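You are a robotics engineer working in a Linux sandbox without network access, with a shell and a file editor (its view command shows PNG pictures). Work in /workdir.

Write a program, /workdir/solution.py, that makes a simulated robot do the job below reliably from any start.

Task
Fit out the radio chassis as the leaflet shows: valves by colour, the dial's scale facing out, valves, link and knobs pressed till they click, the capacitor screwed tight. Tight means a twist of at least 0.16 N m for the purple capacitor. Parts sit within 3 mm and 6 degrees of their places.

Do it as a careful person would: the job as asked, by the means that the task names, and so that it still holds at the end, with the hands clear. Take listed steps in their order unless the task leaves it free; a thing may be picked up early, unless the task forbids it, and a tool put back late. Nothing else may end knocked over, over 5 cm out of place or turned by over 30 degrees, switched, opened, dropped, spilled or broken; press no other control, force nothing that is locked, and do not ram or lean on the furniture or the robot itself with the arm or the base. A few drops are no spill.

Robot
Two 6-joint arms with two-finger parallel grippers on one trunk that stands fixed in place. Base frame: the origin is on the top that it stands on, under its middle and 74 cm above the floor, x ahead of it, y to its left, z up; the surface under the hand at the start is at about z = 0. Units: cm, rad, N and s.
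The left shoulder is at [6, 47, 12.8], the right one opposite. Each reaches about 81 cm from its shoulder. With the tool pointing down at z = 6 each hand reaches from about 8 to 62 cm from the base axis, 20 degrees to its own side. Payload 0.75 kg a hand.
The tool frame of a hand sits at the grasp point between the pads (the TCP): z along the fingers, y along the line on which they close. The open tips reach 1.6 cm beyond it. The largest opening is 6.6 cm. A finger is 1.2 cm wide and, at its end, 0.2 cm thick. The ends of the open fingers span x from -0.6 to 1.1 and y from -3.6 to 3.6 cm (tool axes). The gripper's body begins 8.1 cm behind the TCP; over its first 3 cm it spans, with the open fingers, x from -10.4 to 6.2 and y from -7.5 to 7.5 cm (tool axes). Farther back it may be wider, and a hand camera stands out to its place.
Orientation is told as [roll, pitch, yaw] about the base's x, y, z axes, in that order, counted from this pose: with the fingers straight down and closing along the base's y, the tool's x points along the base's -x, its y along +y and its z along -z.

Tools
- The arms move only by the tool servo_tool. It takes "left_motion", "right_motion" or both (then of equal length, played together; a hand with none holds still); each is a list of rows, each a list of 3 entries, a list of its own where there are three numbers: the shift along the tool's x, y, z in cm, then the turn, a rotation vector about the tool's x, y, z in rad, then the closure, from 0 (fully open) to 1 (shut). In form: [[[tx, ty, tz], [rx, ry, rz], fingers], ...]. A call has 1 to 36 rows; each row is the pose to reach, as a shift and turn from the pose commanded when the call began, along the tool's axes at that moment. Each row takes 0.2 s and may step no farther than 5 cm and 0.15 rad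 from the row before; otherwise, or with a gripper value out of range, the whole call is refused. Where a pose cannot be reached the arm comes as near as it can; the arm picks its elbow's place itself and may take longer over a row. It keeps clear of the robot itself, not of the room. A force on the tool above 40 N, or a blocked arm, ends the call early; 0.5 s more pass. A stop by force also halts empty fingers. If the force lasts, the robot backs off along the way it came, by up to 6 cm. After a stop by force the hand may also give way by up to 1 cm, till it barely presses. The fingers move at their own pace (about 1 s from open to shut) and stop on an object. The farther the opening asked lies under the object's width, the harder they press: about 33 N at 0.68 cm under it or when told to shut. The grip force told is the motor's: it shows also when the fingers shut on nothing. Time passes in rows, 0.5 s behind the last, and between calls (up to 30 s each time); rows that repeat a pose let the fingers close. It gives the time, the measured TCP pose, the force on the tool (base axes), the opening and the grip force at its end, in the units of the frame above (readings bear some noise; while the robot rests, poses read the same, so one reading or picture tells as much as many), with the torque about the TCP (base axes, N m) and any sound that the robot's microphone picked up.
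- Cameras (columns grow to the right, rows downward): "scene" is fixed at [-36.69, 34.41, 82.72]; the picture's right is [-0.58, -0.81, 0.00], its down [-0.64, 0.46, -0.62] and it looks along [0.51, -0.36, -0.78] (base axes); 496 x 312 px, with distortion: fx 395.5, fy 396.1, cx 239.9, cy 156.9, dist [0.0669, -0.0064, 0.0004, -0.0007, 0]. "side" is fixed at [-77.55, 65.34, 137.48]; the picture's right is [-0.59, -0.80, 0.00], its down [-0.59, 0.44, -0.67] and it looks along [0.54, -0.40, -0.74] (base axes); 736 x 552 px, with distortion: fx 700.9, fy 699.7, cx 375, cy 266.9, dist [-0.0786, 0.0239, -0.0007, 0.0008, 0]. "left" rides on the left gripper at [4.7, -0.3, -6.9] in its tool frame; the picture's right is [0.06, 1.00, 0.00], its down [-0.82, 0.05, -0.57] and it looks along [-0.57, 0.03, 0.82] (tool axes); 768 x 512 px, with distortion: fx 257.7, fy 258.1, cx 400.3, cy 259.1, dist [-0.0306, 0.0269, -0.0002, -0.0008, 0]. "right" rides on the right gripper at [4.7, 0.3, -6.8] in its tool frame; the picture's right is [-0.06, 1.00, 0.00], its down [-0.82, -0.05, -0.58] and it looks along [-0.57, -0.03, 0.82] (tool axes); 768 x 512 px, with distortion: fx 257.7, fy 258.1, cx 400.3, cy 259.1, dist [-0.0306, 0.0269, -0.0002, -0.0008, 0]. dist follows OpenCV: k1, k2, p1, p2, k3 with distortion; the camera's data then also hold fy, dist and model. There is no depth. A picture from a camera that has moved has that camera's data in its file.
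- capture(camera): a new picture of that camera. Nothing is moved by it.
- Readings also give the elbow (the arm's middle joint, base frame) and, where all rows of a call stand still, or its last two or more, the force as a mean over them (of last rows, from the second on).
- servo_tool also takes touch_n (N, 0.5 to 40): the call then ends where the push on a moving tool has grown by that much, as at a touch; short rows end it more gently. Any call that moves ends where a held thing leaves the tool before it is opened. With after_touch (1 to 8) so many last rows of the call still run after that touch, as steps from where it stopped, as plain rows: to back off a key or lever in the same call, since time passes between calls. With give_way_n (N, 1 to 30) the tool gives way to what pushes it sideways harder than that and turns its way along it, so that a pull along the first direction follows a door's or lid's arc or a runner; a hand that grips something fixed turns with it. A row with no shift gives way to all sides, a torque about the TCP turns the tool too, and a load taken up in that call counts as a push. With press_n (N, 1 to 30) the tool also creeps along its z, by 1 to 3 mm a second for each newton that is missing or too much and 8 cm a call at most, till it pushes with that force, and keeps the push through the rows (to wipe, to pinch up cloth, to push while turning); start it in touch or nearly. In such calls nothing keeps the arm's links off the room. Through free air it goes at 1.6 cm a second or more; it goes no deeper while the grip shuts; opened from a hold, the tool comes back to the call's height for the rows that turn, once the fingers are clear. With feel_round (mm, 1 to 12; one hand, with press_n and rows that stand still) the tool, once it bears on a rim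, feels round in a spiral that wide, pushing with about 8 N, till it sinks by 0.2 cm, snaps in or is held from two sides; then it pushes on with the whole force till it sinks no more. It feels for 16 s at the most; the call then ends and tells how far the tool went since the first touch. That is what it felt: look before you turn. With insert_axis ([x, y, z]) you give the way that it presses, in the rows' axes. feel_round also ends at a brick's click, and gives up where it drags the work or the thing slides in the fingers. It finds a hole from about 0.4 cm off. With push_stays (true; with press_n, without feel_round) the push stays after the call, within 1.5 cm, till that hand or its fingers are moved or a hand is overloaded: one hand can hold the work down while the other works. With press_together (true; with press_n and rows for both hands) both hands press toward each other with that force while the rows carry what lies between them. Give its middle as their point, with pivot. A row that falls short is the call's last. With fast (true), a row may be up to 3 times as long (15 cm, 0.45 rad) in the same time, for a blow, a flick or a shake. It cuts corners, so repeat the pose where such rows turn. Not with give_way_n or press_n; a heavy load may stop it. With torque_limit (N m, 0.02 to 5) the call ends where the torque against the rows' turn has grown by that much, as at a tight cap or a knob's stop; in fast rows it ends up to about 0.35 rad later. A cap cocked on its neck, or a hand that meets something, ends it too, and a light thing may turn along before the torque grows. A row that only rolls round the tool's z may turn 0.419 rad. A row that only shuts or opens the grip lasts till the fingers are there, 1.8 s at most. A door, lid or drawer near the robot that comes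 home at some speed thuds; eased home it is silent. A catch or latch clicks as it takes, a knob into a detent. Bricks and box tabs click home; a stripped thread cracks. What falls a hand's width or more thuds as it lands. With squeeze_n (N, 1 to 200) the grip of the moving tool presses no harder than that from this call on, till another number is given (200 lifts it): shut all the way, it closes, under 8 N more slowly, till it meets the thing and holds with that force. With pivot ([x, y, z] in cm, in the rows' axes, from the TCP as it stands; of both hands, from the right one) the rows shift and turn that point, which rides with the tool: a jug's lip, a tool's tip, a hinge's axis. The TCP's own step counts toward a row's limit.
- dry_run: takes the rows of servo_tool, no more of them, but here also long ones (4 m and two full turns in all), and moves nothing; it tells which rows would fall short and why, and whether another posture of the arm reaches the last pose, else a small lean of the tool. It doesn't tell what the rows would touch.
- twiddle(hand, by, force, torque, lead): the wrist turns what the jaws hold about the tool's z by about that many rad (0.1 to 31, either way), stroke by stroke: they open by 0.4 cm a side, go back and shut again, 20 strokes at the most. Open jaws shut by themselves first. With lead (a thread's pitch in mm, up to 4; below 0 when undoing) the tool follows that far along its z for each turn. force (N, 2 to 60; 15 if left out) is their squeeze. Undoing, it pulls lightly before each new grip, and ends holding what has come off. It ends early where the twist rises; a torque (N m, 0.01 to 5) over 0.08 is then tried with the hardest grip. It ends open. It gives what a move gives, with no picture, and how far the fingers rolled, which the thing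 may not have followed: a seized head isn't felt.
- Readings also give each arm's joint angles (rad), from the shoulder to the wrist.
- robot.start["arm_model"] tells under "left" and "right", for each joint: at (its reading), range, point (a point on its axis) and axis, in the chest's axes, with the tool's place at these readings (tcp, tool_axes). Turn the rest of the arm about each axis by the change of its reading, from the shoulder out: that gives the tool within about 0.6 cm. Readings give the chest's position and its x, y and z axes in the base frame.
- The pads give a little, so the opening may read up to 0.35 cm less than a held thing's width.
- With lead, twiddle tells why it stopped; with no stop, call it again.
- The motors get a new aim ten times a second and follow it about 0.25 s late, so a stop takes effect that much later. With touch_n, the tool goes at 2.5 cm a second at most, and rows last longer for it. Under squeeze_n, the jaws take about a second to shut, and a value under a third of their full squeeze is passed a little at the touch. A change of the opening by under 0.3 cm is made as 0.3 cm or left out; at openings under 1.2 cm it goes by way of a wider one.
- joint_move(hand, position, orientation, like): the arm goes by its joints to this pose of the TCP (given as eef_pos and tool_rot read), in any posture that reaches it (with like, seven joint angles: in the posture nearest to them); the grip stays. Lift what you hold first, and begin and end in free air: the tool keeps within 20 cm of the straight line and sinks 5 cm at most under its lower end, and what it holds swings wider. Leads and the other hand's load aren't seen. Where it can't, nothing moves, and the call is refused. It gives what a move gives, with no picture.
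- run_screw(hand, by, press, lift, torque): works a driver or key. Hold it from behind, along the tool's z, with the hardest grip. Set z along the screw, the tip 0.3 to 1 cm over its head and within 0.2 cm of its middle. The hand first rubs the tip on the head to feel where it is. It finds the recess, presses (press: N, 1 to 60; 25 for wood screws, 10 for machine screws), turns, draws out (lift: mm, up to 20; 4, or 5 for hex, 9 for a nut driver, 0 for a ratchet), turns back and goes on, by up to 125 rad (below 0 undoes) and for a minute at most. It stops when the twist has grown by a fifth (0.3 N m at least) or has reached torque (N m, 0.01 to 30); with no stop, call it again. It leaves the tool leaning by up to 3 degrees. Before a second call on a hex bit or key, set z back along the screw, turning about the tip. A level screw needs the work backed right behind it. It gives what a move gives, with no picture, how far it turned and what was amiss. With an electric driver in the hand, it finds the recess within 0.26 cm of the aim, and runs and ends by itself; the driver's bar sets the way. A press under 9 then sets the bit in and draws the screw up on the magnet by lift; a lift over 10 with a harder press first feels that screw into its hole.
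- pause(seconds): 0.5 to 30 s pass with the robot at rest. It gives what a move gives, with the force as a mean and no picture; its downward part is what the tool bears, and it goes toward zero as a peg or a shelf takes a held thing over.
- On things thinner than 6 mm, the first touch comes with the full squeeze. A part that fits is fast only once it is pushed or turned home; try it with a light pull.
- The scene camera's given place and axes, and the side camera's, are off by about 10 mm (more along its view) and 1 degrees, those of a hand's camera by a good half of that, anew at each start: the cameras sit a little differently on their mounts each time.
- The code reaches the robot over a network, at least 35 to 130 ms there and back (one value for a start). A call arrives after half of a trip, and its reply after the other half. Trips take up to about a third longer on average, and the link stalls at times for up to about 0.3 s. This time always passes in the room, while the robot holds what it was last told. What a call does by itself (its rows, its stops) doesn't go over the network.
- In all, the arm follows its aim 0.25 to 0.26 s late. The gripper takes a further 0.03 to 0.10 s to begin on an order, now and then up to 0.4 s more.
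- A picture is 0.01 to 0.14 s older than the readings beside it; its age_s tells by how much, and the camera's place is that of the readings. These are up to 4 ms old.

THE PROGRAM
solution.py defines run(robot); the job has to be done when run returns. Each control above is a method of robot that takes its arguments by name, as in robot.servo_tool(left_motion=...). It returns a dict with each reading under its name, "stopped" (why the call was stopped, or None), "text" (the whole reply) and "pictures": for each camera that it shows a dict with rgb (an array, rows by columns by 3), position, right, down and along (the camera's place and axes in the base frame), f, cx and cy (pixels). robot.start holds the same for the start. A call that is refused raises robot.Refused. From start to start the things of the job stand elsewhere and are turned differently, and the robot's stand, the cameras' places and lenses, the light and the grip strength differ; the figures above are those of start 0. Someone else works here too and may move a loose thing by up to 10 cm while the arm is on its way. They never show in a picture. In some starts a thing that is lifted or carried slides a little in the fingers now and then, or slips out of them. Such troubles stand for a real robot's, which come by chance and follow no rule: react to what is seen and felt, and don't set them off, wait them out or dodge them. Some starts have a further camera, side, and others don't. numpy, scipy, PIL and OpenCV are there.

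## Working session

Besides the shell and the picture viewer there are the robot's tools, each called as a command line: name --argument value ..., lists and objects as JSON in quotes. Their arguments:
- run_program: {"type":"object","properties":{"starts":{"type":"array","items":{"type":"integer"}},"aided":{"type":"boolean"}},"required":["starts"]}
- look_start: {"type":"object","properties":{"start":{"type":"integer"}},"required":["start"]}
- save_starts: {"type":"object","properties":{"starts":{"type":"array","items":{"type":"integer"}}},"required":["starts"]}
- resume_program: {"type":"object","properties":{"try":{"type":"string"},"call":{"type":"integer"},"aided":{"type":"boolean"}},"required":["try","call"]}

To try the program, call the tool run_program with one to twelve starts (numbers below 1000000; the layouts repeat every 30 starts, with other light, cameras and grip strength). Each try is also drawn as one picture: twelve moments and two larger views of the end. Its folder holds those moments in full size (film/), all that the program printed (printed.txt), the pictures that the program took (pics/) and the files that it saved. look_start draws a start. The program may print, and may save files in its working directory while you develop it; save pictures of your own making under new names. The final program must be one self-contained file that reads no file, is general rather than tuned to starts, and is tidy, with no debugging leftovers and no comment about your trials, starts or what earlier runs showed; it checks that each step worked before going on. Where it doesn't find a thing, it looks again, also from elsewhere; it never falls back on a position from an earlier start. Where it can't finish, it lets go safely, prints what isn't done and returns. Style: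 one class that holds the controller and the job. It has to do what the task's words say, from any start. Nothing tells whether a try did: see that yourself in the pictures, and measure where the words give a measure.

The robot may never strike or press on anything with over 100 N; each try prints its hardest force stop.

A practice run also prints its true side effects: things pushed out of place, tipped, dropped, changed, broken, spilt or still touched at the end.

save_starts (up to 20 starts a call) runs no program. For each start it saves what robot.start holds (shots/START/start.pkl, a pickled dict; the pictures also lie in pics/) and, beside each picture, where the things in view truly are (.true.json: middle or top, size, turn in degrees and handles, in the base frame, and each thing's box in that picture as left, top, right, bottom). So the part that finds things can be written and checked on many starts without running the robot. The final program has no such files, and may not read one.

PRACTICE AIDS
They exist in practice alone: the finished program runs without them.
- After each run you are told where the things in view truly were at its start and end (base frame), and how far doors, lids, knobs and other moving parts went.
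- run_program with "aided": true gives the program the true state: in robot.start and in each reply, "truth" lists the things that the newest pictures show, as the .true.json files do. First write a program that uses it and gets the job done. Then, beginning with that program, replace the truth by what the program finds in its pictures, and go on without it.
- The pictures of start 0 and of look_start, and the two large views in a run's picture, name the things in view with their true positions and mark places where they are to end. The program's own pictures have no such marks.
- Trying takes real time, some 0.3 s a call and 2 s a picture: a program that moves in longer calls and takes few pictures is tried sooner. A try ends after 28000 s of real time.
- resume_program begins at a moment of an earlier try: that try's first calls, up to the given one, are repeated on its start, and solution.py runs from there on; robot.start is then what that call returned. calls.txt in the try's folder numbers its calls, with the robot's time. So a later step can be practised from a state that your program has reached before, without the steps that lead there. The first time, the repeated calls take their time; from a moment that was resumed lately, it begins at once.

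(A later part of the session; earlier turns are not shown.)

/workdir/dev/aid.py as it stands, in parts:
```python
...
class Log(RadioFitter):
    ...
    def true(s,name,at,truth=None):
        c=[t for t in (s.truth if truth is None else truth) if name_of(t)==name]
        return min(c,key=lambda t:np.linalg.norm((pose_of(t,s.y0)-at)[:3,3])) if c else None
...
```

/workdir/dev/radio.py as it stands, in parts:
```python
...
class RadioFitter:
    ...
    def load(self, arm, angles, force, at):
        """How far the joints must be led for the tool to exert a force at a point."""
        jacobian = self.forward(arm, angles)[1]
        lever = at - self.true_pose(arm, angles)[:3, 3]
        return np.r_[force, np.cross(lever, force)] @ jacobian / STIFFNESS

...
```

run_program --starts '[210,211,212,214,215,216,217,218,220,221,224,227]'

```text
start 210: the program ran to its end; ended at 926 s after 656 calls; force stops 0; side effects: none; picture: runs/033_start210/film.png
truly, at the start (base frame, cm): copper valve shield middle [3.0, 23.7, 3.3], turned -117.0 degrees; square coil can middle [31.8, -20.1, 2.9], turned -96.0 degrees; square coil can middle [24.5, -24.5, 2.9], turned -68.0 degrees; tuning dial plate middle [16.6, -32.8, 3.4], turned -101.0 degrees; red radio valve middle [22.4, 27.7, 4.8], turned -94.0 degrees; yellow radio valve middle [29.1, 33.4, 5.4], turned -94.0 degrees; green radio valve middle [22.9, 33.8, 4.5], turned -94.0 degrees; blue radio valve middle [28.2, 21.0, 5.2], turned -94.0 degrees; white radio valve middle [28.6, 27.2, 5.8], turned -94.0 degrees; voltage link middle [22.0, 21.5, 2.5], turned -94.0 degrees; purple capacitor middle [34.2, -30.1, 3.0], turned -115.0 degrees; radio knob middle [8.7, -22.3, 1.0], turned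 -96.0 degrees; radio knob middle [16.9, -20.2, 1.0], turned -98.0 degrees; radio knob middle [5.0, -30.0, 1.0], turned -110.0 degrees; radio leaflet middle [49.4, 0.7, 13.3], turned -77.0 degrees; valve block middle [25.5, 27.4, 1.0], turned -94.0 degrees
truly, at the end (base frame, cm): copper valve shield middle [19.4, 0.0, 7.7], turned -147.0 degrees; square coil can middle [25.8, 12.9, 7.1], turned -90.0 degrees; square coil can middle [25.8, 6.5, 7.1], turned 0.0 degrees; tuning dial plate middle [12.3, 7.9, 7.0], turned -90.0 degrees; red radio valve middle [19.4, 12.4, 8.4], turned -154.0 degrees; yellow radio valve middle [19.4, 6.2, 9.1], turned -169.0 degrees; green radio valve middle [19.4, 0.0, 8.2], turned -123.0 degrees; blue radio valve middle [19.4, -6.2, 8.8], turned -124.0 degrees; white radio valve middle [19.4, -12.4, 9.5], turned -108.0 degrees; voltage link middle [25.8, -5.4, 6.1], turned 144.0 degrees; purple capacitor middle [25.8, 0.4, 7.4], turned -114.0 degrees; radio knob middle [12.8, -8.2, 5.7], turned 55.0 degrees; radio knob middle [12.8, -13.4, 5.7], turned -84.0 degrees; radio knob middle [12.8, -3.0, 5.7], turned -141.0 degrees; dial block middle [16.6, -32.8, 1.0], turned -101.0 degrees; valve block middle [25.5, 27.4, 1.0], turned -94.0 degrees
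The chassis is fitted out.

start 211: the program ran to its end; ended at 965 s after 727 calls; force stops 0; side effects: none; picture: runs/033_start211/film.png
truly, at the start (base frame, cm): copper valve shield middle [9.2, 20.4, 3.3], turned -109.0 degrees; square coil can middle [27.2, -22.2, 2.9], turned -89.0 degrees; square coil can middle [26.9, -29.5, 2.9], turned -66.0 degrees; tuning dial plate middle [17.9, -30.7, 3.4], turned -99.0 degrees; red radio valve middle [18.8, 36.2, 4.8], turned -108.0 degrees; yellow radio valve middle [26.6, 40.2, 5.4], turned -108.0 degrees; green radio valve middle [20.7, 42.1, 4.5], turned -108.0 degrees; blue radio valve middle [22.8, 28.4, 5.2], turned -108.0 degrees; white radio valve middle [24.7, 34.3, 5.8], turned -108.0 degrees; voltage link middle [16.9, 30.3, 2.5], turned -108.0 degrees; purple capacitor middle [34.1, -35.5, 3.0], turned -63.0 degrees; radio knob middle [9.0, -20.9, 1.0], turned -86.0 degrees; radio knob middle [10.5, -26.6, 1.0], turned -128.0 degrees; radio knob middle [1.1, -33.6, 1.0], turned -63.0 degrees; radio chassis middle [19.0, 0.0, 4.6], turned -90.0 degrees; radio leaflet middle [45.2, -8.5, 13.3], turned -85.0 degrees
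truly, at the end (base frame, cm): copper valve shield middle [19.4, 0.0, 7.7], turned -137.0 degrees; square coil can middle [25.8, 6.6, 7.1], turned -91.0 degrees; square coil can middle [25.8, 13.0, 7.1], turned 0.0 degrees; tuning dial plate middle [12.4, 8.1, 7.0], turned -90.0 degrees; red radio valve middle [19.4, 12.4, 8.5], turned -168.0 degrees; yellow radio valve middle [19.4, 6.2, 9.0], turned -167.0 degrees; green radio valve middle [19.4, 0.0, 8.1], turned 148.0 degrees; blue radio valve middle [19.4, -6.1, 8.9], turned -138.0 degrees; white radio valve middle [19.4, -12.4, 9.4], turned -123.0 degrees; voltage link middle [25.8, -5.4, 6.1], turned 146.0 degrees; purple capacitor middle [25.8, 0.4, 7.4], turned 17.0 degrees; radio knob middle [12.8, -13.4, 5.7], turned -161.0 degrees; radio knob middle [12.8, -3.0, 5.7], turned 171.0 degrees; radio knob middle [12.8, -8.2, 5.7], turned 57.0 degrees; valve block middle [21.7, 35.2, 1.0], turned -108.0 degrees; dial block middle [18.0, -30.7, 1.0], turned -98.0 degrees
The chassis is fitted out.

start 212: the program ran to its end; ended at 848 s after 612 calls; force stops 0; side effects: none; picture: runs/033_start212/film.png
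truly, at the start (base frame, cm): copper valve shield middle [10.2, 20.5, 3.3], turned -109.0 degrees; square coil can middle [29.6, -20.3, 2.9], turned -70.0 degrees; square coil can middle [25.7, -28.1, 2.9], turned -83.0 degrees; tuning dial plate middle [19.1, -27.0, 3.4], turned -90.0 degrees; red radio valve middle [21.4, 33.3, 4.8], turned -98.0 degrees; yellow radio valve middle [28.5, 38.5, 5.4], turned -98.0 degrees; green radio valve middle [22.4, 39.4, 4.5], turned -98.0 degrees; blue radio valve middle [26.7, 26.2, 5.2], turned -98.0 degrees; white radio valve middle [27.6, 32.4, 5.8], turned -98.0 degrees; voltage link middle [20.5, 27.2, 2.5], turned -98.0 degrees; purple capacitor middle [24.1, -37.5, 3.0], turned -94.0 degrees; radio knob middle [2.2, -23.8, 1.0], turned -113.0 degrees; radio knob middle [11.2, -30.0, 1.0], turned -55.0 degrees; radio knob middle [11.7, -23.9, 1.0], turned -94.0 degrees; radio chassis middle [19.0, 0.0, 4.6], turned -90.0 degrees; radio leaflet middle [48.9, -5.8, 13.3], turned -104.0 degrees
truly, at the end (base frame, cm): copper valve shield middle [19.4, 0.0, 7.7], turned -154.0 degrees; square coil can middle [25.8, 6.5, 7.1], turned -90.0 degrees; square coil can middle [25.8, 13.0, 7.1], turned 0.0 degrees; tuning dial plate middle [12.5, 7.9, 7.0], turned -90.0 degrees; red radio valve middle [19.4, 12.4, 8.4], turned -158.0 degrees; yellow radio valve middle [19.4, 6.2, 9.1], turned -174.0 degrees; green radio valve middle [19.4, 0.0, 8.1], turned -128.0 degrees; blue radio valve middle [19.4, -6.2, 8.8], turned -128.0 degrees; white radio valve middle [19.4, -12.4, 9.5], turned -113.0 degrees; voltage link middle [25.8, -5.4, 6.1], turned 157.0 degrees; purple capacitor middle [25.8, 0.4, 7.4], turned -48.0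 degrees; radio knob middle [12.8, -8.2, 5.7], turned 8.0 degrees; radio knob middle [12.8, -3.0, 5.7], turned -69.0 degrees; radio knob middle [12.8, -13.4, 5.7], turned -124.0 degrees; valve block middle [24.5, 32.8, 1.0], turned -98.0 degrees; dial block middle [19.1, -27.0, 1.0], turned -90.0 degrees
The chassis is fitted out.

start 214: the program ran to its end; ended at 905 s after 645 calls; force stops 0; side effects: none; picture: runs/033_start214/film.png
truly, at the start (base frame, cm): copper valve shield middle [-0.3, 18.5, 3.3], turned -80.0 degrees; square coil can middle [24.1, -20.2, 2.9], turned -105.0 degrees; square coil can middle [30.2, -34.6, 2.9], turned -72.0 degrees; tuning dial plate middle [16.8, -26.5, 3.4], turned -94.0 degrees; red radio valve middle [19.2, 28.1, 4.8], turned -78.0 degrees; yellow radio valve middle [23.9, 35.5, 5.4], turned -78.0 degrees; green radio valve middle [17.9, 34.1, 4.5], turned -78.0 degrees; blue radio valve middle [26.6, 23.4, 5.2], turned -78.0 degrees; white radio valve middle [25.3, 29.4, 5.8], turned -78.0 degrees; voltage link middle [20.5, 22.0, 2.5], turned -78.0 degrees; purple capacitor middle [27.2, -40.6, 3.0], turned -95.0 degrees; radio knob middle [-1.6, -19.3, 1.0], turned -84.0 degrees; radio knob middle [2.9, -29.8, 1.0], turned -121.0 degrees; radio knob middle [9.0, -27.1, 1.0], turned -64.0 degrees; radio leaflet middle [44.0, -1.3, 13.3], turned -90.0 degrees; radio chassis middle [19.0, 0.0, 4.6], turned -90.0 degrees
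truly, at the end (base frame, cm): copper valve shield middle [19.4, 0.0, 7.7], turned -95.0 degrees; square coil can middle [25.8, 6.6, 7.1], turned -90.0 degrees; square coil can middle [25.8, 13.0, 7.1], turned 0.0 degrees; tuning dial plate middle [12.3, 7.9, 7.0], turned -90.0 degrees; red radio valve middle [19.4, 12.4, 8.5], turned -167.0 degrees; yellow radio valve middle [19.4, 6.2, 9.1], turned -167.0 degrees; green radio valve middle [19.4, 0.0, 8.1], turned -123.0 degrees; blue radio valve middle [19.4, -6.1, 8.9], turned -92.0 degrees; white radio valve middle [19.4, -12.4, 9.4], turned -92.0 degrees; voltage link middle [25.8, -5.4, 6.1], turned 147.0 degrees; purple capacitor middle [25.8, 0.4, 7.4], turned -33.0 degrees; radio knob middle [12.8, -8.2, 5.7], turned 21.0 degrees; radio knob middle [12.8, -3.0, 5.7], turned -166.0 degrees; radio knob middle [12.8, -13.4, 5.7], turned 101.0 degrees; valve block middle [22.3, 28.7, 1.0], turned -78.0 degrees; dial block middle [16.8, -26.5, 1.0], turned -94.0 degrees
The chassis is fitted out.

start 215: the program ran to its end; ended at 980 s after 688 calls; force stops 0; side effects: none; picture: runs/033_start215/film.png
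truly, at the start (base frame, cm): copper valve shield middle [7.1, 22.5, 3.3], turned -93.0 degrees; square coil can middle [26.8, -22.9, 2.9], turned -115.0 degrees; square coil can middle [24.0, -36.0, 2.9], turned -82.0 degrees; tuning dial plate middle [17.9, -30.0, 3.4], turned -88.0 degrees; red radio valve middle [24.6, 36.4, 4.8], turned -124.0 degrees; yellow radio valve middle [33.2, 38.1, 5.4], turned -124.0 degrees; green radio valve middle [28.1, 41.6, 4.5], turned -124.0 degrees; blue radio valve middle [26.3, 27.8, 5.2], turned -124.0 degrees; white radio valve middle [29.8, 32.9, 5.8], turned -124.0 degrees; voltage link middle [21.2, 31.3, 2.5], turned -124.0 degrees; purple capacitor middle [35.4, -39.0, 3.0], turned -74.0 degrees; radio knob middle [7.0, -23.4, 1.0], turned -72.0 degrees; radio knob middle [2.3, -17.3, 1.0], turned -106.0 degrees; radio knob middle [7.4, -30.6, 1.0], turned -78.0 degrees; radio leaflet middle [43.5, -4.9, 13.3], turned -98.0 degrees; radio chassis middle [19.0, 0.0, 4.6], turned -90.0 degrees
truly, at the end (base frame, cm): copper valve shield middle [19.4, 0.0, 7.7], turned -124.0 degrees; square coil can middle [25.8, 13.0, 7.1], turned -90.0 degrees; square coil can middle [25.8, 6.6, 7.1], turned 0.0 degrees; tuning dial plate middle [12.3, 7.9, 7.0], turned -90.0 degrees; red radio valve middle [19.4, 12.4, 8.4], turned 176.0 degrees; yellow radio valve middle [19.4, 6.2, 9.1], turned -169.0 degrees; green radio valve middle [19.4, 0.0, 8.1], turned 131.0 degrees; blue radio valve middle [19.4, -6.1, 8.9], turned -154.0 degrees; white radio valve middle [19.4, -12.4, 9.4], turned -4.0 degrees; voltage link middle [25.8, -5.4, 6.1], turned 146.0 degrees; purple capacitor middle [25.8, 0.4, 7.4], turned -12.0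 degrees; radio knob middle [12.8, -3.0, 5.7], turned -102.0 degrees; radio knob middle [12.8, -13.4, 5.7], turned 44.0 degrees; radio knob middle [12.8, -8.2, 5.7], turned 70.0 degrees; valve block middle [27.2, 34.7, 1.0], turned -124.0 degrees; dial block middle [17.9, -30.0, 1.0], turned -87.0 degrees
The chassis is fitted out.

start 216: the program ran to its end; ended at 907 s after 628 calls; force stops 0; side effects: none; picture: runs/033_start216/film.png
truly, at the start (base frame, cm): copper valve shield middle [10.8, 28.7, 3.3], turned -120.0 degrees; square coil can middle [23.9, -26.1, 2.9], turned -98.0 degrees; square coil can middle [37.5, -27.4, 2.9], turned -67.0 degrees; tuning dial plate middle [17.6, -31.2, 3.4], turned -84.0 degrees; red radio valve middle [24.7, 31.7, 4.8], turned -61.0 degrees; yellow radio valve middle [27.0, 40.2, 5.4], turned -61.0 degrees; green radio valve middle [21.6, 37.1, 4.5], turned -61.0 degrees; blue radio valve middle [33.1, 29.4, 5.2], turned -61.0 degrees; white radio valve middle [30.1, 34.8, 5.8], turned -61.0 degrees; voltage link middle [27.7, 26.3, 2.5], turned -61.0 degrees; purple capacitor middle [25.3, -41.8, 3.0], turned -92.0 degrees; radio knob middle [-1.7, -20.3, 1.0], turned -84.0 degrees; radio knob middle [4.7, -28.4, 1.0], turned -120.0 degrees; radio knob middle [-1.2, -28.4, 1.0], turned -103.0 degrees; radio leaflet middle [42.2, -1.2, 13.3], turned -83.0 degrees; radio chassis middle [19.0, 0.0, 4.6], turned -90.0 degrees
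truly, at the end (base frame, cm): copper valve shield middle [19.4, 0.1, 7.7], turned -165.0 degrees; square coil can middle [25.8, 13.0, 7.1], turned -90.0 degrees; square coil can middle [25.8, 6.6, 7.1], turned -90.0 degrees; tuning dial plate middle [12.4, 8.0, 7.0], turned -90.0 degrees; red radio valve middle [19.4, 12.4, 8.4], turned -166.0 degrees; yellow radio valve middle [19.4, 6.2, 9.0], turned -165.0 degrees; green radio valve middle [19.4, 0.0, 8.2], turned -120.0 degrees; blue radio valve middle [19.4, -6.1, 8.9], turned -105.0 degrees; white radio valve middle [19.4, -12.4, 9.5], turned -91.0 degrees; voltage link middle [25.8, -5.4, 6.1], turned 150.0 degrees; purple capacitor middle [25.8, 0.4, 7.4], turned -43.0 degrees; radio knob middle [12.8, -3.0, 5.7], turned -129.0 degrees; radio knob middle [12.8, -13.4, 5.7], turned 29.0 degrees; radio knob middle [12.8, -8.2, 5.7], turned 3.0 degrees; valve block middle [27.4, 33.3, 1.0], turned -61.0 degrees; dial block middle [17.7, -31.2, 1.0], turned -84.0 degrees
The chassis is fitted out.

start 217: the program ran to its end; ended at 981 s after 694 calls; force stops 0; side effects: none; picture: runs/033_start217/film.png
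truly, at the start (base frame, cm): copper valve shield middle [11.1, 20.7, 3.3], turned -104.0 degrees; square coil can middle [33.0, -14.4, 2.9], turned -88.0 degrees; square coil can middle [26.2, -33.2, 2.9], turned -122.0 degrees; tuning dial plate middle [17.7, -28.3, 3.4], turned -99.0 degrees; red radio valve middle [18.2, 30.8, 4.8], turned -87.0 degrees; yellow radio valve middle [24.1, 37.3, 5.4], turned -87.0 degrees; green radio valve middle [17.9, 36.9, 4.5], turned -87.0 degrees; blue radio valve middle [24.7, 24.9, 5.2], turned -87.0 degrees; white radio valve middle [24.4, 31.1, 5.8], turned -87.0 degrees; voltage link middle [18.5, 24.6, 2.5], turned -87.0 degrees; purple capacitor middle [36.8, -28.2, 3.0], turned -86.0 degrees; radio knob middle [-1.0, -14.9, 1.0], turned -61.0 degrees; radio knob middle [5.2, -20.4, 1.0], turned -117.0 degrees; radio knob middle [9.7, -32.7, 1.0], turned -104.0 degrees; valve block middle [21.3, 30.9, 1.0], turned -87.0 degrees; radio leaflet middle [46.7, 6.5, 13.3], turned -88.0 degrees
truly, at the end (base frame, cm): copper valve shield middle [19.4, 0.0, 7.7], turned -145.0 degrees; square coil can middle [25.8, 6.6, 7.1], turned 0.0 degrees; square coil can middle [25.8, 13.0, 7.1], turned -90.0 degrees; tuning dial plate middle [12.3, 7.9, 7.0], turned -90.0 degrees; red radio valve middle [19.4, 12.4, 8.4], turned -147.0 degrees; yellow radio valve middle [19.4, 6.2, 9.0], turned -88.0 degrees; green radio valve middle [19.4, 0.0, 8.1], turned -102.0 degrees; blue radio valve middle [19.4, -6.2, 8.8], turned -117.0 degrees; white radio valve middle [19.4, -12.4, 9.4], turned -103.0 degrees; voltage link middle [25.8, -5.4, 6.1], turned 153.0 degrees; purple capacitor middle [25.8, 0.4, 7.4], turned -52.0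 degrees; radio knob middle [12.8, -13.4, 5.7], turned -121.0 degrees; radio knob middle [12.8, -3.0, 5.7], turned -147.0 degrees; radio knob middle [12.8, -8.2, 5.7], turned 46.0 degrees; valve block middle [21.3, 30.9, 1.0], turned -87.0 degrees; dial block middle [17.7, -28.3, 1.0], turned -99.0 degrees
The chassis is fitted out.

start 218: the program ran to its end; ended at 933 s after 647 calls; force stops 0; side effects: none; picture: runs/033_start218/film.png
truly, at the start (base frame, cm): copper valve shield middle [9.1, 24.9, 3.3], turned -82.0 degrees; square coil can middle [27.2, -26.6, 2.9], turned -90.0 degrees; square coil can middle [21.1, -36.7, 2.9], turned -87.0 degrees; tuning dial plate middle [18.6, -25.2, 3.4], turned -101.0 degrees; red radio valve middle [21.3, 29.2, 4.8], turned -82.0 degrees; yellow radio valve middle [26.5, 36.2, 5.4], turned -82.0 degrees; green radio valve middle [20.4, 35.3, 4.5], turned -82.0 degrees; blue radio valve middle [28.3, 24.0, 5.2], turned -82.0 degrees; white radio valve middle [27.4, 30.1, 5.8], turned -82.0 degrees; voltage link middle [22.2, 23.0, 2.5], turned -82.0 degrees; purple capacitor middle [33.0, -41.6, 3.0], turned -117.0 degrees; radio knob middle [9.5, -20.2, 1.0], turned -88.0 degrees; radio knob middle [6.6, -26.4, 1.0], turned -98.0 degrees; radio knob middle [3.6, -34.4, 1.0], turned -61.0 degrees; radio leaflet middle [42.6, -10.5, 13.3], turned -92.0 degrees; radio chassis middle [19.0, 0.0, 4.6], turned -90.0 degrees
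truly, at the end (base frame, cm): copper valve shield middle [19.4, 0.0, 7.7], turned -129.0 degrees; square coil can middle [25.8, 6.5, 7.1], turned 0.0 degrees; square coil can middle [25.8, 12.9, 7.1], turned 0.0 degrees; tuning dial plate middle [12.4, 7.9, 7.0], turned -90.0 degrees; red radio valve middle [19.4, 12.4, 8.4], turned -156.0 degrees; yellow radio valve middle [19.4, 6.2, 9.1], turned -172.0 degrees; green radio valve middle [19.4, 0.0, 8.2], turned -127.0 degrees; blue radio valve middle [19.4, -6.2, 8.8], turned -112.0 degrees; white radio valve middle [19.4, -12.4, 9.4], turned -96.0 degrees; voltage link middle [25.8, -5.4, 6.1], turned 142.0 degrees; purple capacitor middle [25.8, 0.4, 7.4], turned 50.0 degrees; radio knob middle [12.8, -13.4, 5.7], turned 62.0 degrees; radio knob middle [12.8, -3.0, 5.7], turned -128.0 degrees; radio knob middle [12.8, -8.2, 5.7], turned 59.0 degrees; valve block middle [24.4, 29.6, 1.0], turned -82.0 degrees; dial block middle [18.9, -25.2, 1.0], turned -102.0 degrees
The chassis is fitted out.

start 220: the program ran to its end; ended at 874 s after 654 calls; force stops 0; side effects: none; picture: runs/033_start220/film.png
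truly, at the start (base frame, cm): copper valve shield middle [5.0, 15.4, 3.3], turned -109.0 degrees; square coil can middle [26.9, -25.2, 2.9], turned -100.0 degrees; square coil can middle [37.5, -30.8, 2.9], turned -59.0 degrees; tuning dial plate middle [16.7, -26.4, 3.4], turned -84.0 degrees; red radio valve middle [24.2, 31.6, 4.8], turned -86.0 degrees; yellow radio valve middle [29.9, 38.3, 5.4], turned -86.0 degrees; green radio valve middle [23.7, 37.8, 4.5], turned -86.0 degrees; blue radio valve middle [30.8, 25.9, 5.2], turned -86.0 degrees; white radio valve middle [30.4, 32.1, 5.8], turned -86.0 degrees; voltage link middle [24.7, 25.4, 2.5], turned -86.0 degrees; purple capacitor middle [36.1, -36.6, 3.0], turned -90.0 degrees; radio knob middle [-0.2, -19.7, 1.0], turned -111.0 degrees; radio knob middle [5.5, -30.4, 1.0], turned -63.0 degrees; radio knob middle [-1.2, -28.9, 1.0], turned -110.0 degrees; radio leaflet middle [49.4, -2.9, 13.3], turned -91.0 degrees; radio chassis middle [19.0, 0.0, 4.6], turned -90.0 degrees
truly, at the end (base frame, cm): copper valve shield middle [19.4, -0.1, 7.7], turned -134.0 degrees; square coil can middle [25.8, 12.9, 7.1], turned -90.0 degrees; square coil can middle [25.8, 6.5, 7.1], turned 90.0 degrees; tuning dial plate middle [12.4, 7.9, 7.0], turned -90.0 degrees; red radio valve middle [19.4, 12.4, 8.5], turned -160.0 degrees; yellow radio valve middle [19.4, 6.2, 9.0], turned -27.0 degrees; green radio valve middle [19.4, 0.0, 8.1], turned -132.0 degrees; blue radio valve middle [19.4, -6.2, 8.9], turned -117.0 degrees; white radio valve middle [19.4, -12.4, 9.5], turned -116.0 degrees; voltage link middle [25.8, -5.4, 6.1], turned 155.0 degrees; purple capacitor middle [25.8, 0.4, 7.4], turned -44.0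 degrees; radio knob middle [12.8, -13.4, 5.7], turned -171.0 degrees; radio knob middle [12.8, -3.0, 5.7], turned -92.0 degrees; radio knob middle [12.8, -8.2, 5.7], turned 10.0 degrees; valve block middle [27.3, 31.9, 1.0], turned -86.0 degrees; dial block middle [16.7, -26.4, 1.0], turned -83.0 degrees
The chassis is fitted out.

start 221: the program ran to its end; ended at 902 s after 615 calls; force stops 0; side effects: none; picture: runs/033_start221/film.png
truly, at the start (base frame, cm): copper valve shield middle [12.4, 29.2, 3.3], turned -56.0 degrees; square coil can middle [27.8, -24.9, 2.9], turned -105.0 degrees; square coil can middle [26.8, -37.0, 2.9], turned -111.0 degrees; tuning dial plate middle [17.3, -29.0, 3.4], turned -105.0 degrees; red radio valve middle [19.4, 34.7, 4.8], turned -89.0 degrees; yellow radio valve middle [25.6, 41.0, 5.4], turned -89.0 degrees; green radio valve middle [19.4, 40.9, 4.5], turned -89.0 degrees; blue radio valve middle [25.7, 28.6, 5.2], turned -89.0 degrees; white radio valve middle [25.6, 34.8, 5.8], turned -89.0 degrees; voltage link middle [19.5, 28.5, 2.5], turned -89.0 degrees; purple capacitor middle [37.8, -29.2, 3.0], turned -108.0 degrees; radio knob middle [10.0, -24.0, 1.0], turned -98.0 degrees; radio knob middle [4.4, -25.4, 1.0], turned -118.0 degrees; radio knob middle [-0.8, -35.5, 1.0], turned -76.0 degrees; radio leaflet middle [42.3, 9.1, 13.3], turned -91.0 degrees; radio chassis middle [19.0, 0.0, 4.6], turned -90.0 degrees
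truly, at the end (base frame, cm): copper valve shield middle [19.4, 0.0, 7.7], turned -102.0 degrees; square coil can middle [25.8, 13.0, 7.1], turned -90.0 degrees; square coil can middle [25.8, 6.6, 7.1], turned -1.0 degrees; tuning dial plate middle [12.4, 8.0, 7.0], turned -90.0 degrees; red radio valve middle [19.4, 12.4, 8.5], turned -164.0 degrees; yellow radio valve middle [19.4, 6.2, 9.1], turned -165.0 degrees; green radio valve middle [19.4, 0.0, 8.2], turned 1.0 degrees; blue radio valve middle [19.4, -6.2, 8.9], turned -120.0 degrees; white radio valve middle [19.4, -12.4, 9.4], turned -119.0 degrees; voltage link middle [25.8, -5.4, 6.1], turned 151.0 degrees; purple capacitor middle [25.8, 0.4, 7.4], turned -78.0 degrees; radio knob middle [12.8, -3.0, 5.7], turned -145.0 degrees; radio knob middle [12.8, -13.4, 5.7], turned -177.0 degrees; radio knob middle [12.8, -8.2, 5.7], turned 14.0 degrees; valve block middle [22.5, 34.7, 1.0], turned -89.0 degrees; dial block middle [17.3, -29.0, 1.0], turned -105.0 degrees
The chassis is fitted out.

start 224: the program ran to its end; ended at 971 s after 702 calls; force stops 0; side effects: none; picture: runs/033_start224/film.png
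truly, at the start (base frame, cm): copper valve shield middle [11.0, 22.4, 3.3], turned -75.0 degrees; square coil can middle [25.3, -20.3, 2.9], turned -110.0 degrees; square coil can middle [26.8, -27.9, 2.9], turned -99.0 degrees; tuning dial plate middle [17.5, -30.9, 3.4], turned -82.0 degrees; red radio valve middle [22.4, 29.3, 4.8], turned -80.0 degrees; yellow radio valve middle [27.5, 36.4, 5.4], turned -80.0 degrees; green radio valve middle [21.4, 35.4, 4.5], turned -80.0 degrees; blue radio valve middle [29.6, 24.2, 5.2], turned -80.0 degrees; white radio valve middle [28.6, 30.3, 5.8], turned -80.0 degrees; voltage link middle [23.5, 23.2, 2.5], turned -80.0 degrees; purple capacitor middle [38.6, -35.7, 3.0], turned -78.0 degrees; radio knob middle [7.6, -21.3, 1.0], turned -55.0 degrees; radio knob middle [2.0, -19.5, 1.0], turned -128.0 degrees; radio knob middle [2.9, -31.8, 1.0], turned -88.0 degrees; radio chassis middle [19.0, 0.0, 4.6], turned -90.0 degrees; radio leaflet middle [46.5, 0.8, 13.3], turned -83.0 degrees
truly, at the end (base frame, cm): copper valve shield middle [19.4, 0.0, 7.7], turned -162.0 degrees; square coil can middle [25.8, 13.0, 7.1], turned -90.0 degrees; square coil can middle [25.8, 6.5, 7.1], turned -90.0 degrees; tuning dial plate middle [12.5, 8.1, 7.0], turned -90.0 degrees; red radio valve middle [19.4, 12.4, 8.5], turned -155.0 degrees; yellow radio valve middle [19.4, 6.2, 9.1], turned -169.0 degrees; green radio valve middle [19.4, 0.0, 8.1], turned -125.0 degrees; blue radio valve middle [19.4, -6.2, 8.8], turned -110.0 degrees; white radio valve middle [19.4, -12.4, 9.4], turned -110.0 degrees; voltage link middle [25.8, -5.4, 6.1], turned 142.0 degrees; purple capacitor middle [25.8, 0.4, 7.4], turned -32.0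 degrees; radio knob middle [12.8, -13.4, 5.7], turned 126.0 degrees; radio knob middle [12.8, -3.0, 5.7], turned -173.0 degrees; radio knob middle [12.8, -8.2, 5.7], turned 48.0 degrees; dial block middle [17.4, -30.9, 1.0], turned -82.0 degrees; valve block middle [25.5, 29.8, 1.0], turned -80.0 degrees
The chassis is fitted out.

start 227: the program ran to its end; ended at 931 s after 689 calls; force stops 0; side effects: none; picture: runs/033_start227/film.png
truly, at the start (base frame, cm): copper valve shield middle [14.1, 22.0, 3.3], turned -121.0 degrees; square coil can middle [28.4, -26.7, 2.9], turned -64.0 degrees; square coil can middle [22.8, -36.8, 2.9], turned -115.0 degrees; tuning dial plate middle [15.5, -26.9, 3.4], turned -102.0 degrees; red radio valve middle [24.4, 32.7, 4.8], turned -75.0 degrees; yellow radio valve middle [28.8, 40.3, 5.4], turned -75.0 degrees; green radio valve middle [22.8, 38.7, 4.5], turned -75.0 degrees; blue radio valve middle [32.0, 28.3, 5.2], turned -75.0 degrees; white radio valve middle [30.4, 34.3, 5.8], turned -75.0 degrees; voltage link middle [26.0, 26.7, 2.5], turned -75.0 degrees; purple capacitor middle [35.0, -37.4, 3.0], turned -70.0 degrees; radio knob middle [1.0, -13.4, 1.0], turned -63.0 degrees; radio knob middle [6.6, -26.9, 1.0], turned -104.0 degrees; radio knob middle [1.6, -31.7, 1.0], turned -94.0 degrees; radio leaflet middle [43.6, -8.8, 13.3], turned -87.0 degrees; radio chassis middle [19.0, 0.0, 4.6], turned -90.0 degrees
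truly, at the end (base frame, cm): copper valve shield middle [19.4, 0.0, 7.7], turned -158.0 degrees; square coil can middle [25.8, 13.0, 7.1], turned 0.0 degrees; square coil can middle [25.8, 6.6, 7.1], turned -90.0 degrees; tuning dial plate middle [12.4, 8.0, 7.0], turned -90.0 degrees; red radio valve middle [19.4, 12.4, 8.4], turned -150.0 degrees; yellow radio valve middle [19.4, 6.2, 9.0], turned -165.0 degrees; green radio valve middle [19.4, 0.0, 8.2], turned -119.0 degrees; blue radio valve middle [19.4, -6.2, 8.8], turned -105.0 degrees; white radio valve middle [19.4, -12.4, 9.4], turned -105.0 degrees; voltage link middle [25.8, -5.4, 6.1], turned 150.0 degrees; purple capacitor middle [25.8, 0.4, 7.4], turned -24.0 degrees; radio knob middle [12.8, -3.0, 5.7], turned -138.0 degrees; radio knob middle [12.8, -13.4, 5.7], turned -106.0 degrees; radio knob middle [12.8, -8.2, 5.7], turned -5.0 degrees; valve block middle [27.4, 33.5, 1.0], turned -75.0 degrees; dial block middle [15.5, -26.9, 1.0], turned -102.0 degrees
The chassis is fitted out.
```

```bash
cd /workdir; python - <<'E'
import glob,cv2,numpy as np
# find the hand picture with the most paper in it
best=[]
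for d in ('033_start221','033_start216'):
  for f in sorted(glob.glob(f'runs/{d}/pics/*_[lr]*.png')):
    im=cv2.imread(f).astype(float); m=(im.min(2)>150).mean(); best.append((m,f))
best.sort(reverse=True); print(best[:6])
E
ls -t /workdir/*.png /tmp/*.png 2>/dev/null | grep -i -E 'leaf|lf' | head
```

```text
[(np.float64(0.2439142862955729), 'runs/033_start216/pics/167_right.png'), (np.float64(0.2295659383138021), 'runs/033_start216/pics/184_right.png'), (np.float64(0.22006734212239584), 'runs/033_start216/pics/148_right.png'), (np.float64(0.2160186767578125), 'runs/033_start216/pics/186_right.png'), (np.float64(0.20786031087239584), 'runs/033_start216/pics/153_right.png'), (np.float64(0.2046966552734375), 'runs/033_start216/pics/255_right.png')]
```

```bash
cd /workdir; python - <<'E'
import cv2,numpy as np
im=cv2.imread('runs/033_start216/pics/167_right.png'); cv2.imwrite('/tmp/leaf_a.png',cv2.resize(im,None,fx=2,fy=2,interpolation=cv2.INTER_CUBIC))
E
ls /tmp/*.png | head -80 | tr '\n' ' '; ls /workdir
```

```text
/tmp/a.png /tmp/leaf_a.png /tmp/m.png /tmp/v.png dev
pics
runs
shots
solution.py
start0
v
```

View /tmp/leaf_a.png

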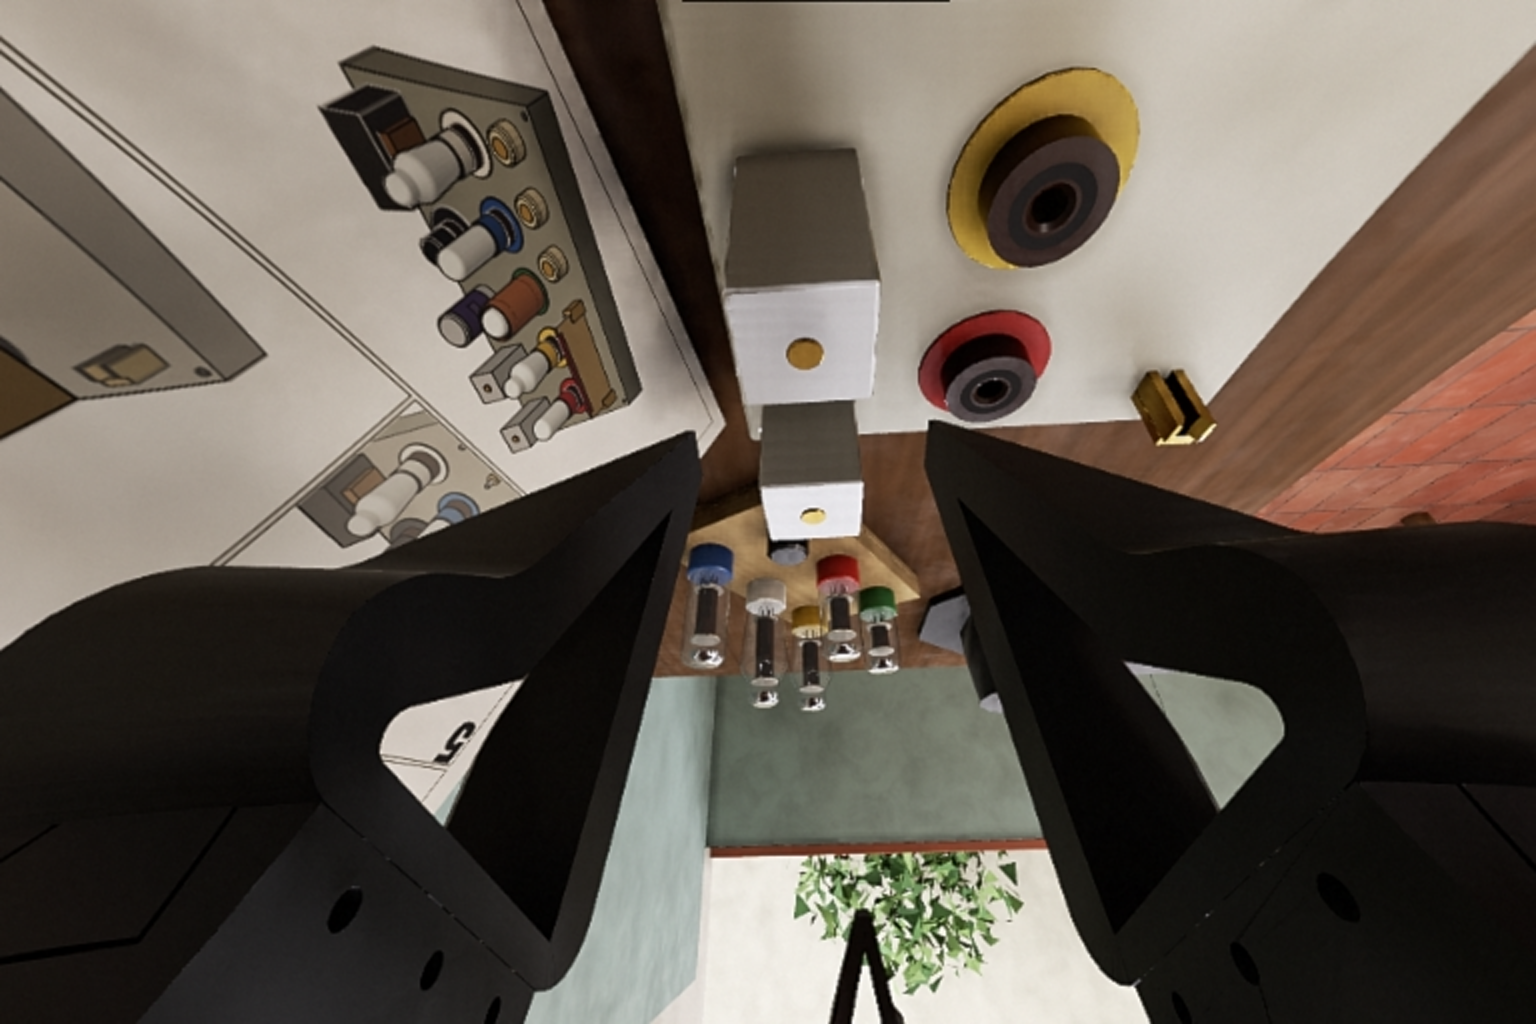

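```bash
cd /workdir; ls v | tr '\n' ' ' | cut -c1-1500; echo; cat runs/033_start216/pics/000_right.json; python - <<'E'
import glob,json,cv2,numpy as np
# rectify the leaflet of start 216 from all hand pictures (middle 42.2,-1.2,13.3, turned -83)
yaw=np.radians(7.); R=np.array([[np.cos(yaw),-np.sin(yaw),0],[np.sin(yaw),np.cos(yaw),0],[0,0,1]])
up=R@np.array([0.454,0,0.891]); right=R@np.array([0,-1,0]); mid=np.array([42.2,-1.2,13.3])
u,v=np.meshgrid(np.linspace(-24,24,1200),np.linspace(17,-17,850)); P=mid+u[...,None]*right+v[...,None]*up
sc=[]
for f in sorted(glob.glob('runs/033_start216/pics/*.json')):
    try: j=json.load(open(f))
    except: continue
    if 'position' not in j: continue
    Q=(P[::20,::20]-j['position'])@np.array([j['right'],j['down'],j['along']]).T
    x=Q[...,0]/Q[...,2]*j['f']+j['cx']; y=Q[...,1]/Q[...,2]*j['f']+j['cy']
    ok=(Q[...,2]>1)&(x>0)&(x<768)&(y>0)&(y<260)
    sc.append((ok.mean(),f))
sc.sort(reverse=True); print(sc[:6])
E
```

```text
a.png b.png d127.png k127.png lv.png 

{"position": [24.08, -2.44, 29.84], "right": [0.0563, 0.9983, -0.0168], "down": [0.8215, -0.0368, 0.569], "along": [0.5674, -0.0457, -0.8221], "f": 257.7, "cx": 400.3, "cy": 259.1, "fy": 258.1, "dist": [-0.0306, 0.0269, -0.0002, -0.0008, 0], "model": "radial", "age_s": 0.038}[(np.float64(1.0), 'runs/033_start216/pics/000_scene.json'), (np.float64(0.6031007751937985), 'runs/033_start216/pics/000_side.json'), (np.float64(0.48023255813953486), 'runs/033_start216/pics/000_left.json'), (np.float64(0.31937984496124033), 'runs/033_start216/pics/000_right.json'), (np.float64(0.19108527131782946), 'runs/033_start216/pics/416_left.json'), (np.float64(0.16627906976744186), 'runs/033_start216/pics/015_right.json')]
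```

```bash
cd /workdir; python - <<'E'
import cv2,glob,numpy as np
ims=[]
for f in sorted(glob.glob('runs/033_start221/film/*'))[-3:]: print(f,cv2.imread(f).shape)
im=cv2.imread('start0/pics/000_side.png'); print(im.shape)
E
ls runs/033_start221/film shots | head -60 | tr '\n' ' '; grep -l -i leaflet dev/*.py | head -20 | tr '\n' ' '; sed -n 1,30p dev/lf.py | cut -c1-220
```

```text
runs/033_start221/film/09_603s.png (400, 640, 3)
runs/033_start221/film/10_833s.png (400, 640, 3)
runs/033_start221/film/11_902s.png (400, 640, 3)
(552, 736, 3)
runs/033_start221/film: 00_0s.png 01_27s.png 02_72s.png 03_123s.png 04_159s.png 05_223s.png 06_277s.png 07_388s.png 08_486s.png 09_603s.png 10_833s.png 11_902s.png  shots: 0 1 10 11 12 13 14 15 16 17 18 19 2 20 21 22 23 24 25 26 27 28 29 3 4 5 6 7 8 9 dev/a6.py dev/a7.py dev/col2.py dev/lf.py dev/pl.py dev/radio.py dev/sk.py dev/t9.py from dat import *
ims=[]
for run in sys.argv[1].split(','):
    D=list(raw(run)); L=D[-1]['fixtures']['leaflet'][0]@frame((-.5,0,0)); best=None
    X=apply(L,grid(np.arange(30,0,-.05),np.arange(21,-21,-.05),[0])[:,::-1]).reshape(600,840,3); acc=np.zeros((600,840,3)); w=np.zeros((600,840,1))+1e-12
    for d in D[::2]:
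        p=pic(d); q=apply(inverse(p.pose),X); u=pixels(p,q); e=p.pose[:3,3]-X; r=np.linalg.norm(e,axis=2)
        k=(sample(p.clear,u)*(q[...,2]>3)*(sample(p.logs,u).mean(2)>-1.2)*np.maximum(-e@L[:3,0]/r,0)/r*20)[...,None]**1.0
        if d['holding'] or d['tag']!='survey': continue
        m=k>w; acc=np.where(m,sample(p.rgb,u),acc); w=np.maximum(w,k)
    ims.append(np.clip(acc,0,255).astype(np.uint8)[...,::-1])
mont(ims,'/workdir/v/lv.png',2,.9)
```

```bash
cd /workdir; python - <<'E'
import glob,json,cv2,numpy as np
# rectify the leaflet from the saved starts' pictures, using the true leaflet pose
out=[]
for f in sorted(glob.glob('shots/*/pics/*.true.json')):
    t=json.load(open(f)); things=t if isinstance(t,list) else t.get('things',t)
    if not out: print(f,str(things)[:300])
    out.append(f)
print(len(out))
E
```

```text
shots/0/pics/000_left.true.json [{'name': 'copper valve shield', 'centre': [3.0, 23.7, 3.3], 'size': [3.8, 3.8, 6.6], 'yaw': -117.0, 'tilt': 0, 'foot_top_z': [0.0, 6.6]}, {'name': 'square coil can', 'centre': [31.8, -20.0, 2.9], 'size': [3.1, 3.1, 5.8], 'yaw': -96.0, 'tilt': 0, 'foot_top_z': [0.0, 5.8]}, {'name': 'square coil can'
120
```

View /workdir/v/lv.png

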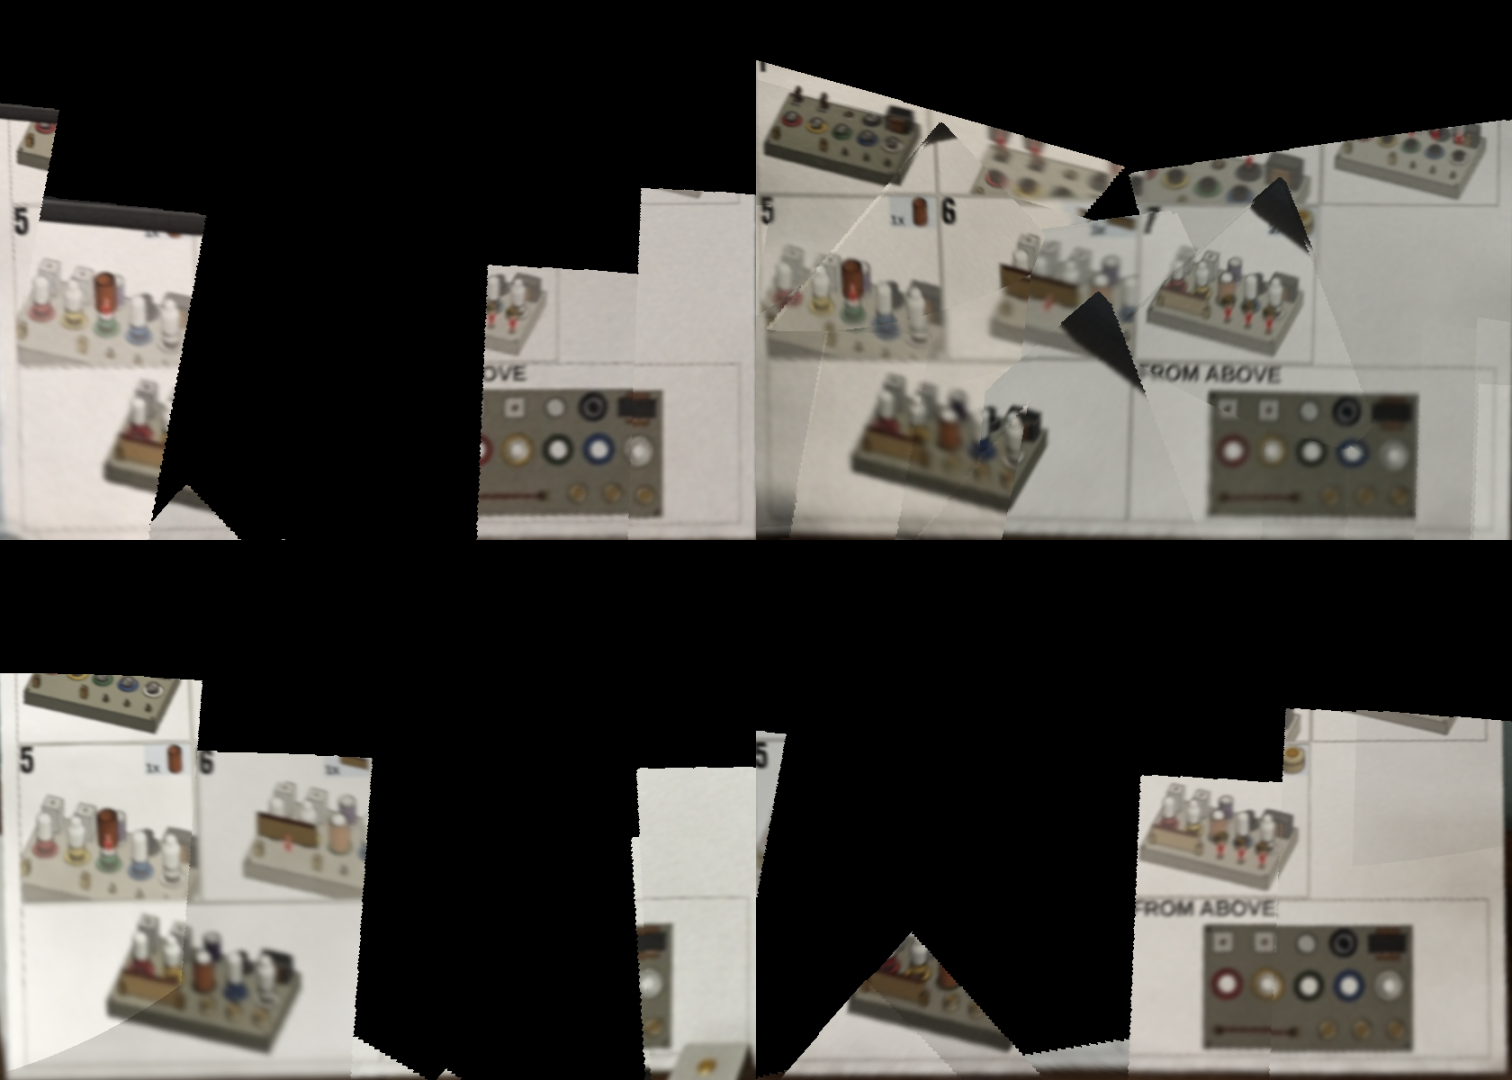

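```bash
cd /workdir; python - <<'E'
import glob,json,cv2,numpy as np
res=[]
for s in range(30):
    L=None
    for f in glob.glob(f'shots/{s}/pics/*.true.json'):
        for t in json.load(open(f)):
            if t['name']=='radio leaflet': L=t
    if not L: continue
    yaw=np.radians(L['yaw']+90); R=np.array([[np.cos(yaw),-np.sin(yaw),0],[np.sin(yaw),np.cos(yaw),0],[0,0,1]])
    up=R@np.array([0.454,0,0.891]); right=R@np.array([0,-1,0]); mid=np.array(L['centre'])
    u,v=np.meshgrid(np.linspace(-23,23,920),np.linspace(17,0,340)); P=mid+u[...,None]*right+v[...,None]*up
    for cam in ('scene','left','right'):
        j=json.load(open(f'shots/{s}/pics/000_{cam}.json')); im=cv2.imread(f'shots/{s}/pics/000_{cam}.png')
        Q=(P-j['position'])@np.array([j['right'],j['down'],j['along']]).T
        x=Q[...,0]/np.maximum(Q[...,2],.5)*j['f']+j['cx']; y=Q[...,1]/np.maximum(Q[...,2],.5)*j['f']+j['cy']
        o=cv2.remap(im,x.astype('f4'),y.astype('f4'),cv2.INTER_CUBIC)
        res.append(((o.min(2)>110).mean()*cv2.Laplacian(cv2.GaussianBlur(o,(0,0),1),cv2.CV_32F).std(),s,cam,o))
res.sort(key=lambda r:-r[0]); print([r[:3] for r in res[:4]])
cv2.imwrite('/tmp/leaf_b.png',np.vstack([r[3] for r in res[:3]]))
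E
```

```text
Traceback (most recent call last):
  File "<stdin>", line 7, in <module>
TypeError: string indices must be integers, not 'str'
```

View /tmp/leaf_b.png

```text
The path /tmp/leaf_b.png does not exist. Please provide a valid path.
```

```bash
cd /workdir; python - <<'E'
import glob,json,cv2,numpy as np
res=[]
for s in range(30):
    L=None
    for f in glob.glob(f'shots/{s}/pics/*.true.json'):
        t=json.load(open(f))
        for t in (t if isinstance(t,list) else t['things']):
            if t['name']=='radio leaflet': L=t
    if not L: continue
    yaw=np.radians(L['yaw']+90); R=np.array([[np.cos(yaw),-np.sin(yaw),0],[np.sin(yaw),np.cos(yaw),0],[0,0,1]])
    up=R@np.array([0.454,0,0.891]); right=R@np.array([0,-1,0]); mid=np.array(L['centre'])
    u,v=np.meshgrid(np.linspace(-23,23,920),np.linspace(17,0,340)); P=mid+u[...,None]*right+v[...,None]*up
    for cam in ('scene','left','right'):
        j=json.load(open(f'shots/{s}/pics/000_{cam}.json')); im=cv2.imread(f'shots/{s}/pics/000_{cam}.png')
        Q=(P-j['position'])@np.array([j['right'],j['down'],j['along']]).T
        x=Q[...,0]/np.maximum(Q[...,2],.5)*j['f']+j['cx']; y=Q[...,1]/np.maximum(Q[...,2],.5)*j['f']+j['cy']
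        o=cv2.remap(im,x.astype('f4'),y.astype('f4'),cv2.INTER_CUBIC)
        res.append(((o.min(2)>110).mean()*cv2.Laplacian(cv2.GaussianBlur(o,(0,0),1),cv2.CV_32F).std(),s,cam,o))
res.sort(key=lambda r:-r[0]); print([r[:3] for r in res[:4]])
cv2.imwrite('/tmp/leaf_b.png',np.vstack([r[3] for r in res[:3]]))
E
```

```text
[(np.float64(3.436946046809711), 24, 'right'), (np.float64(2.668875325643803), 0, 'scene'), (np.float64(2.4528124690665614), 16, 'right'), (np.float64(2.3068223803671426), 2, 'right')]
```

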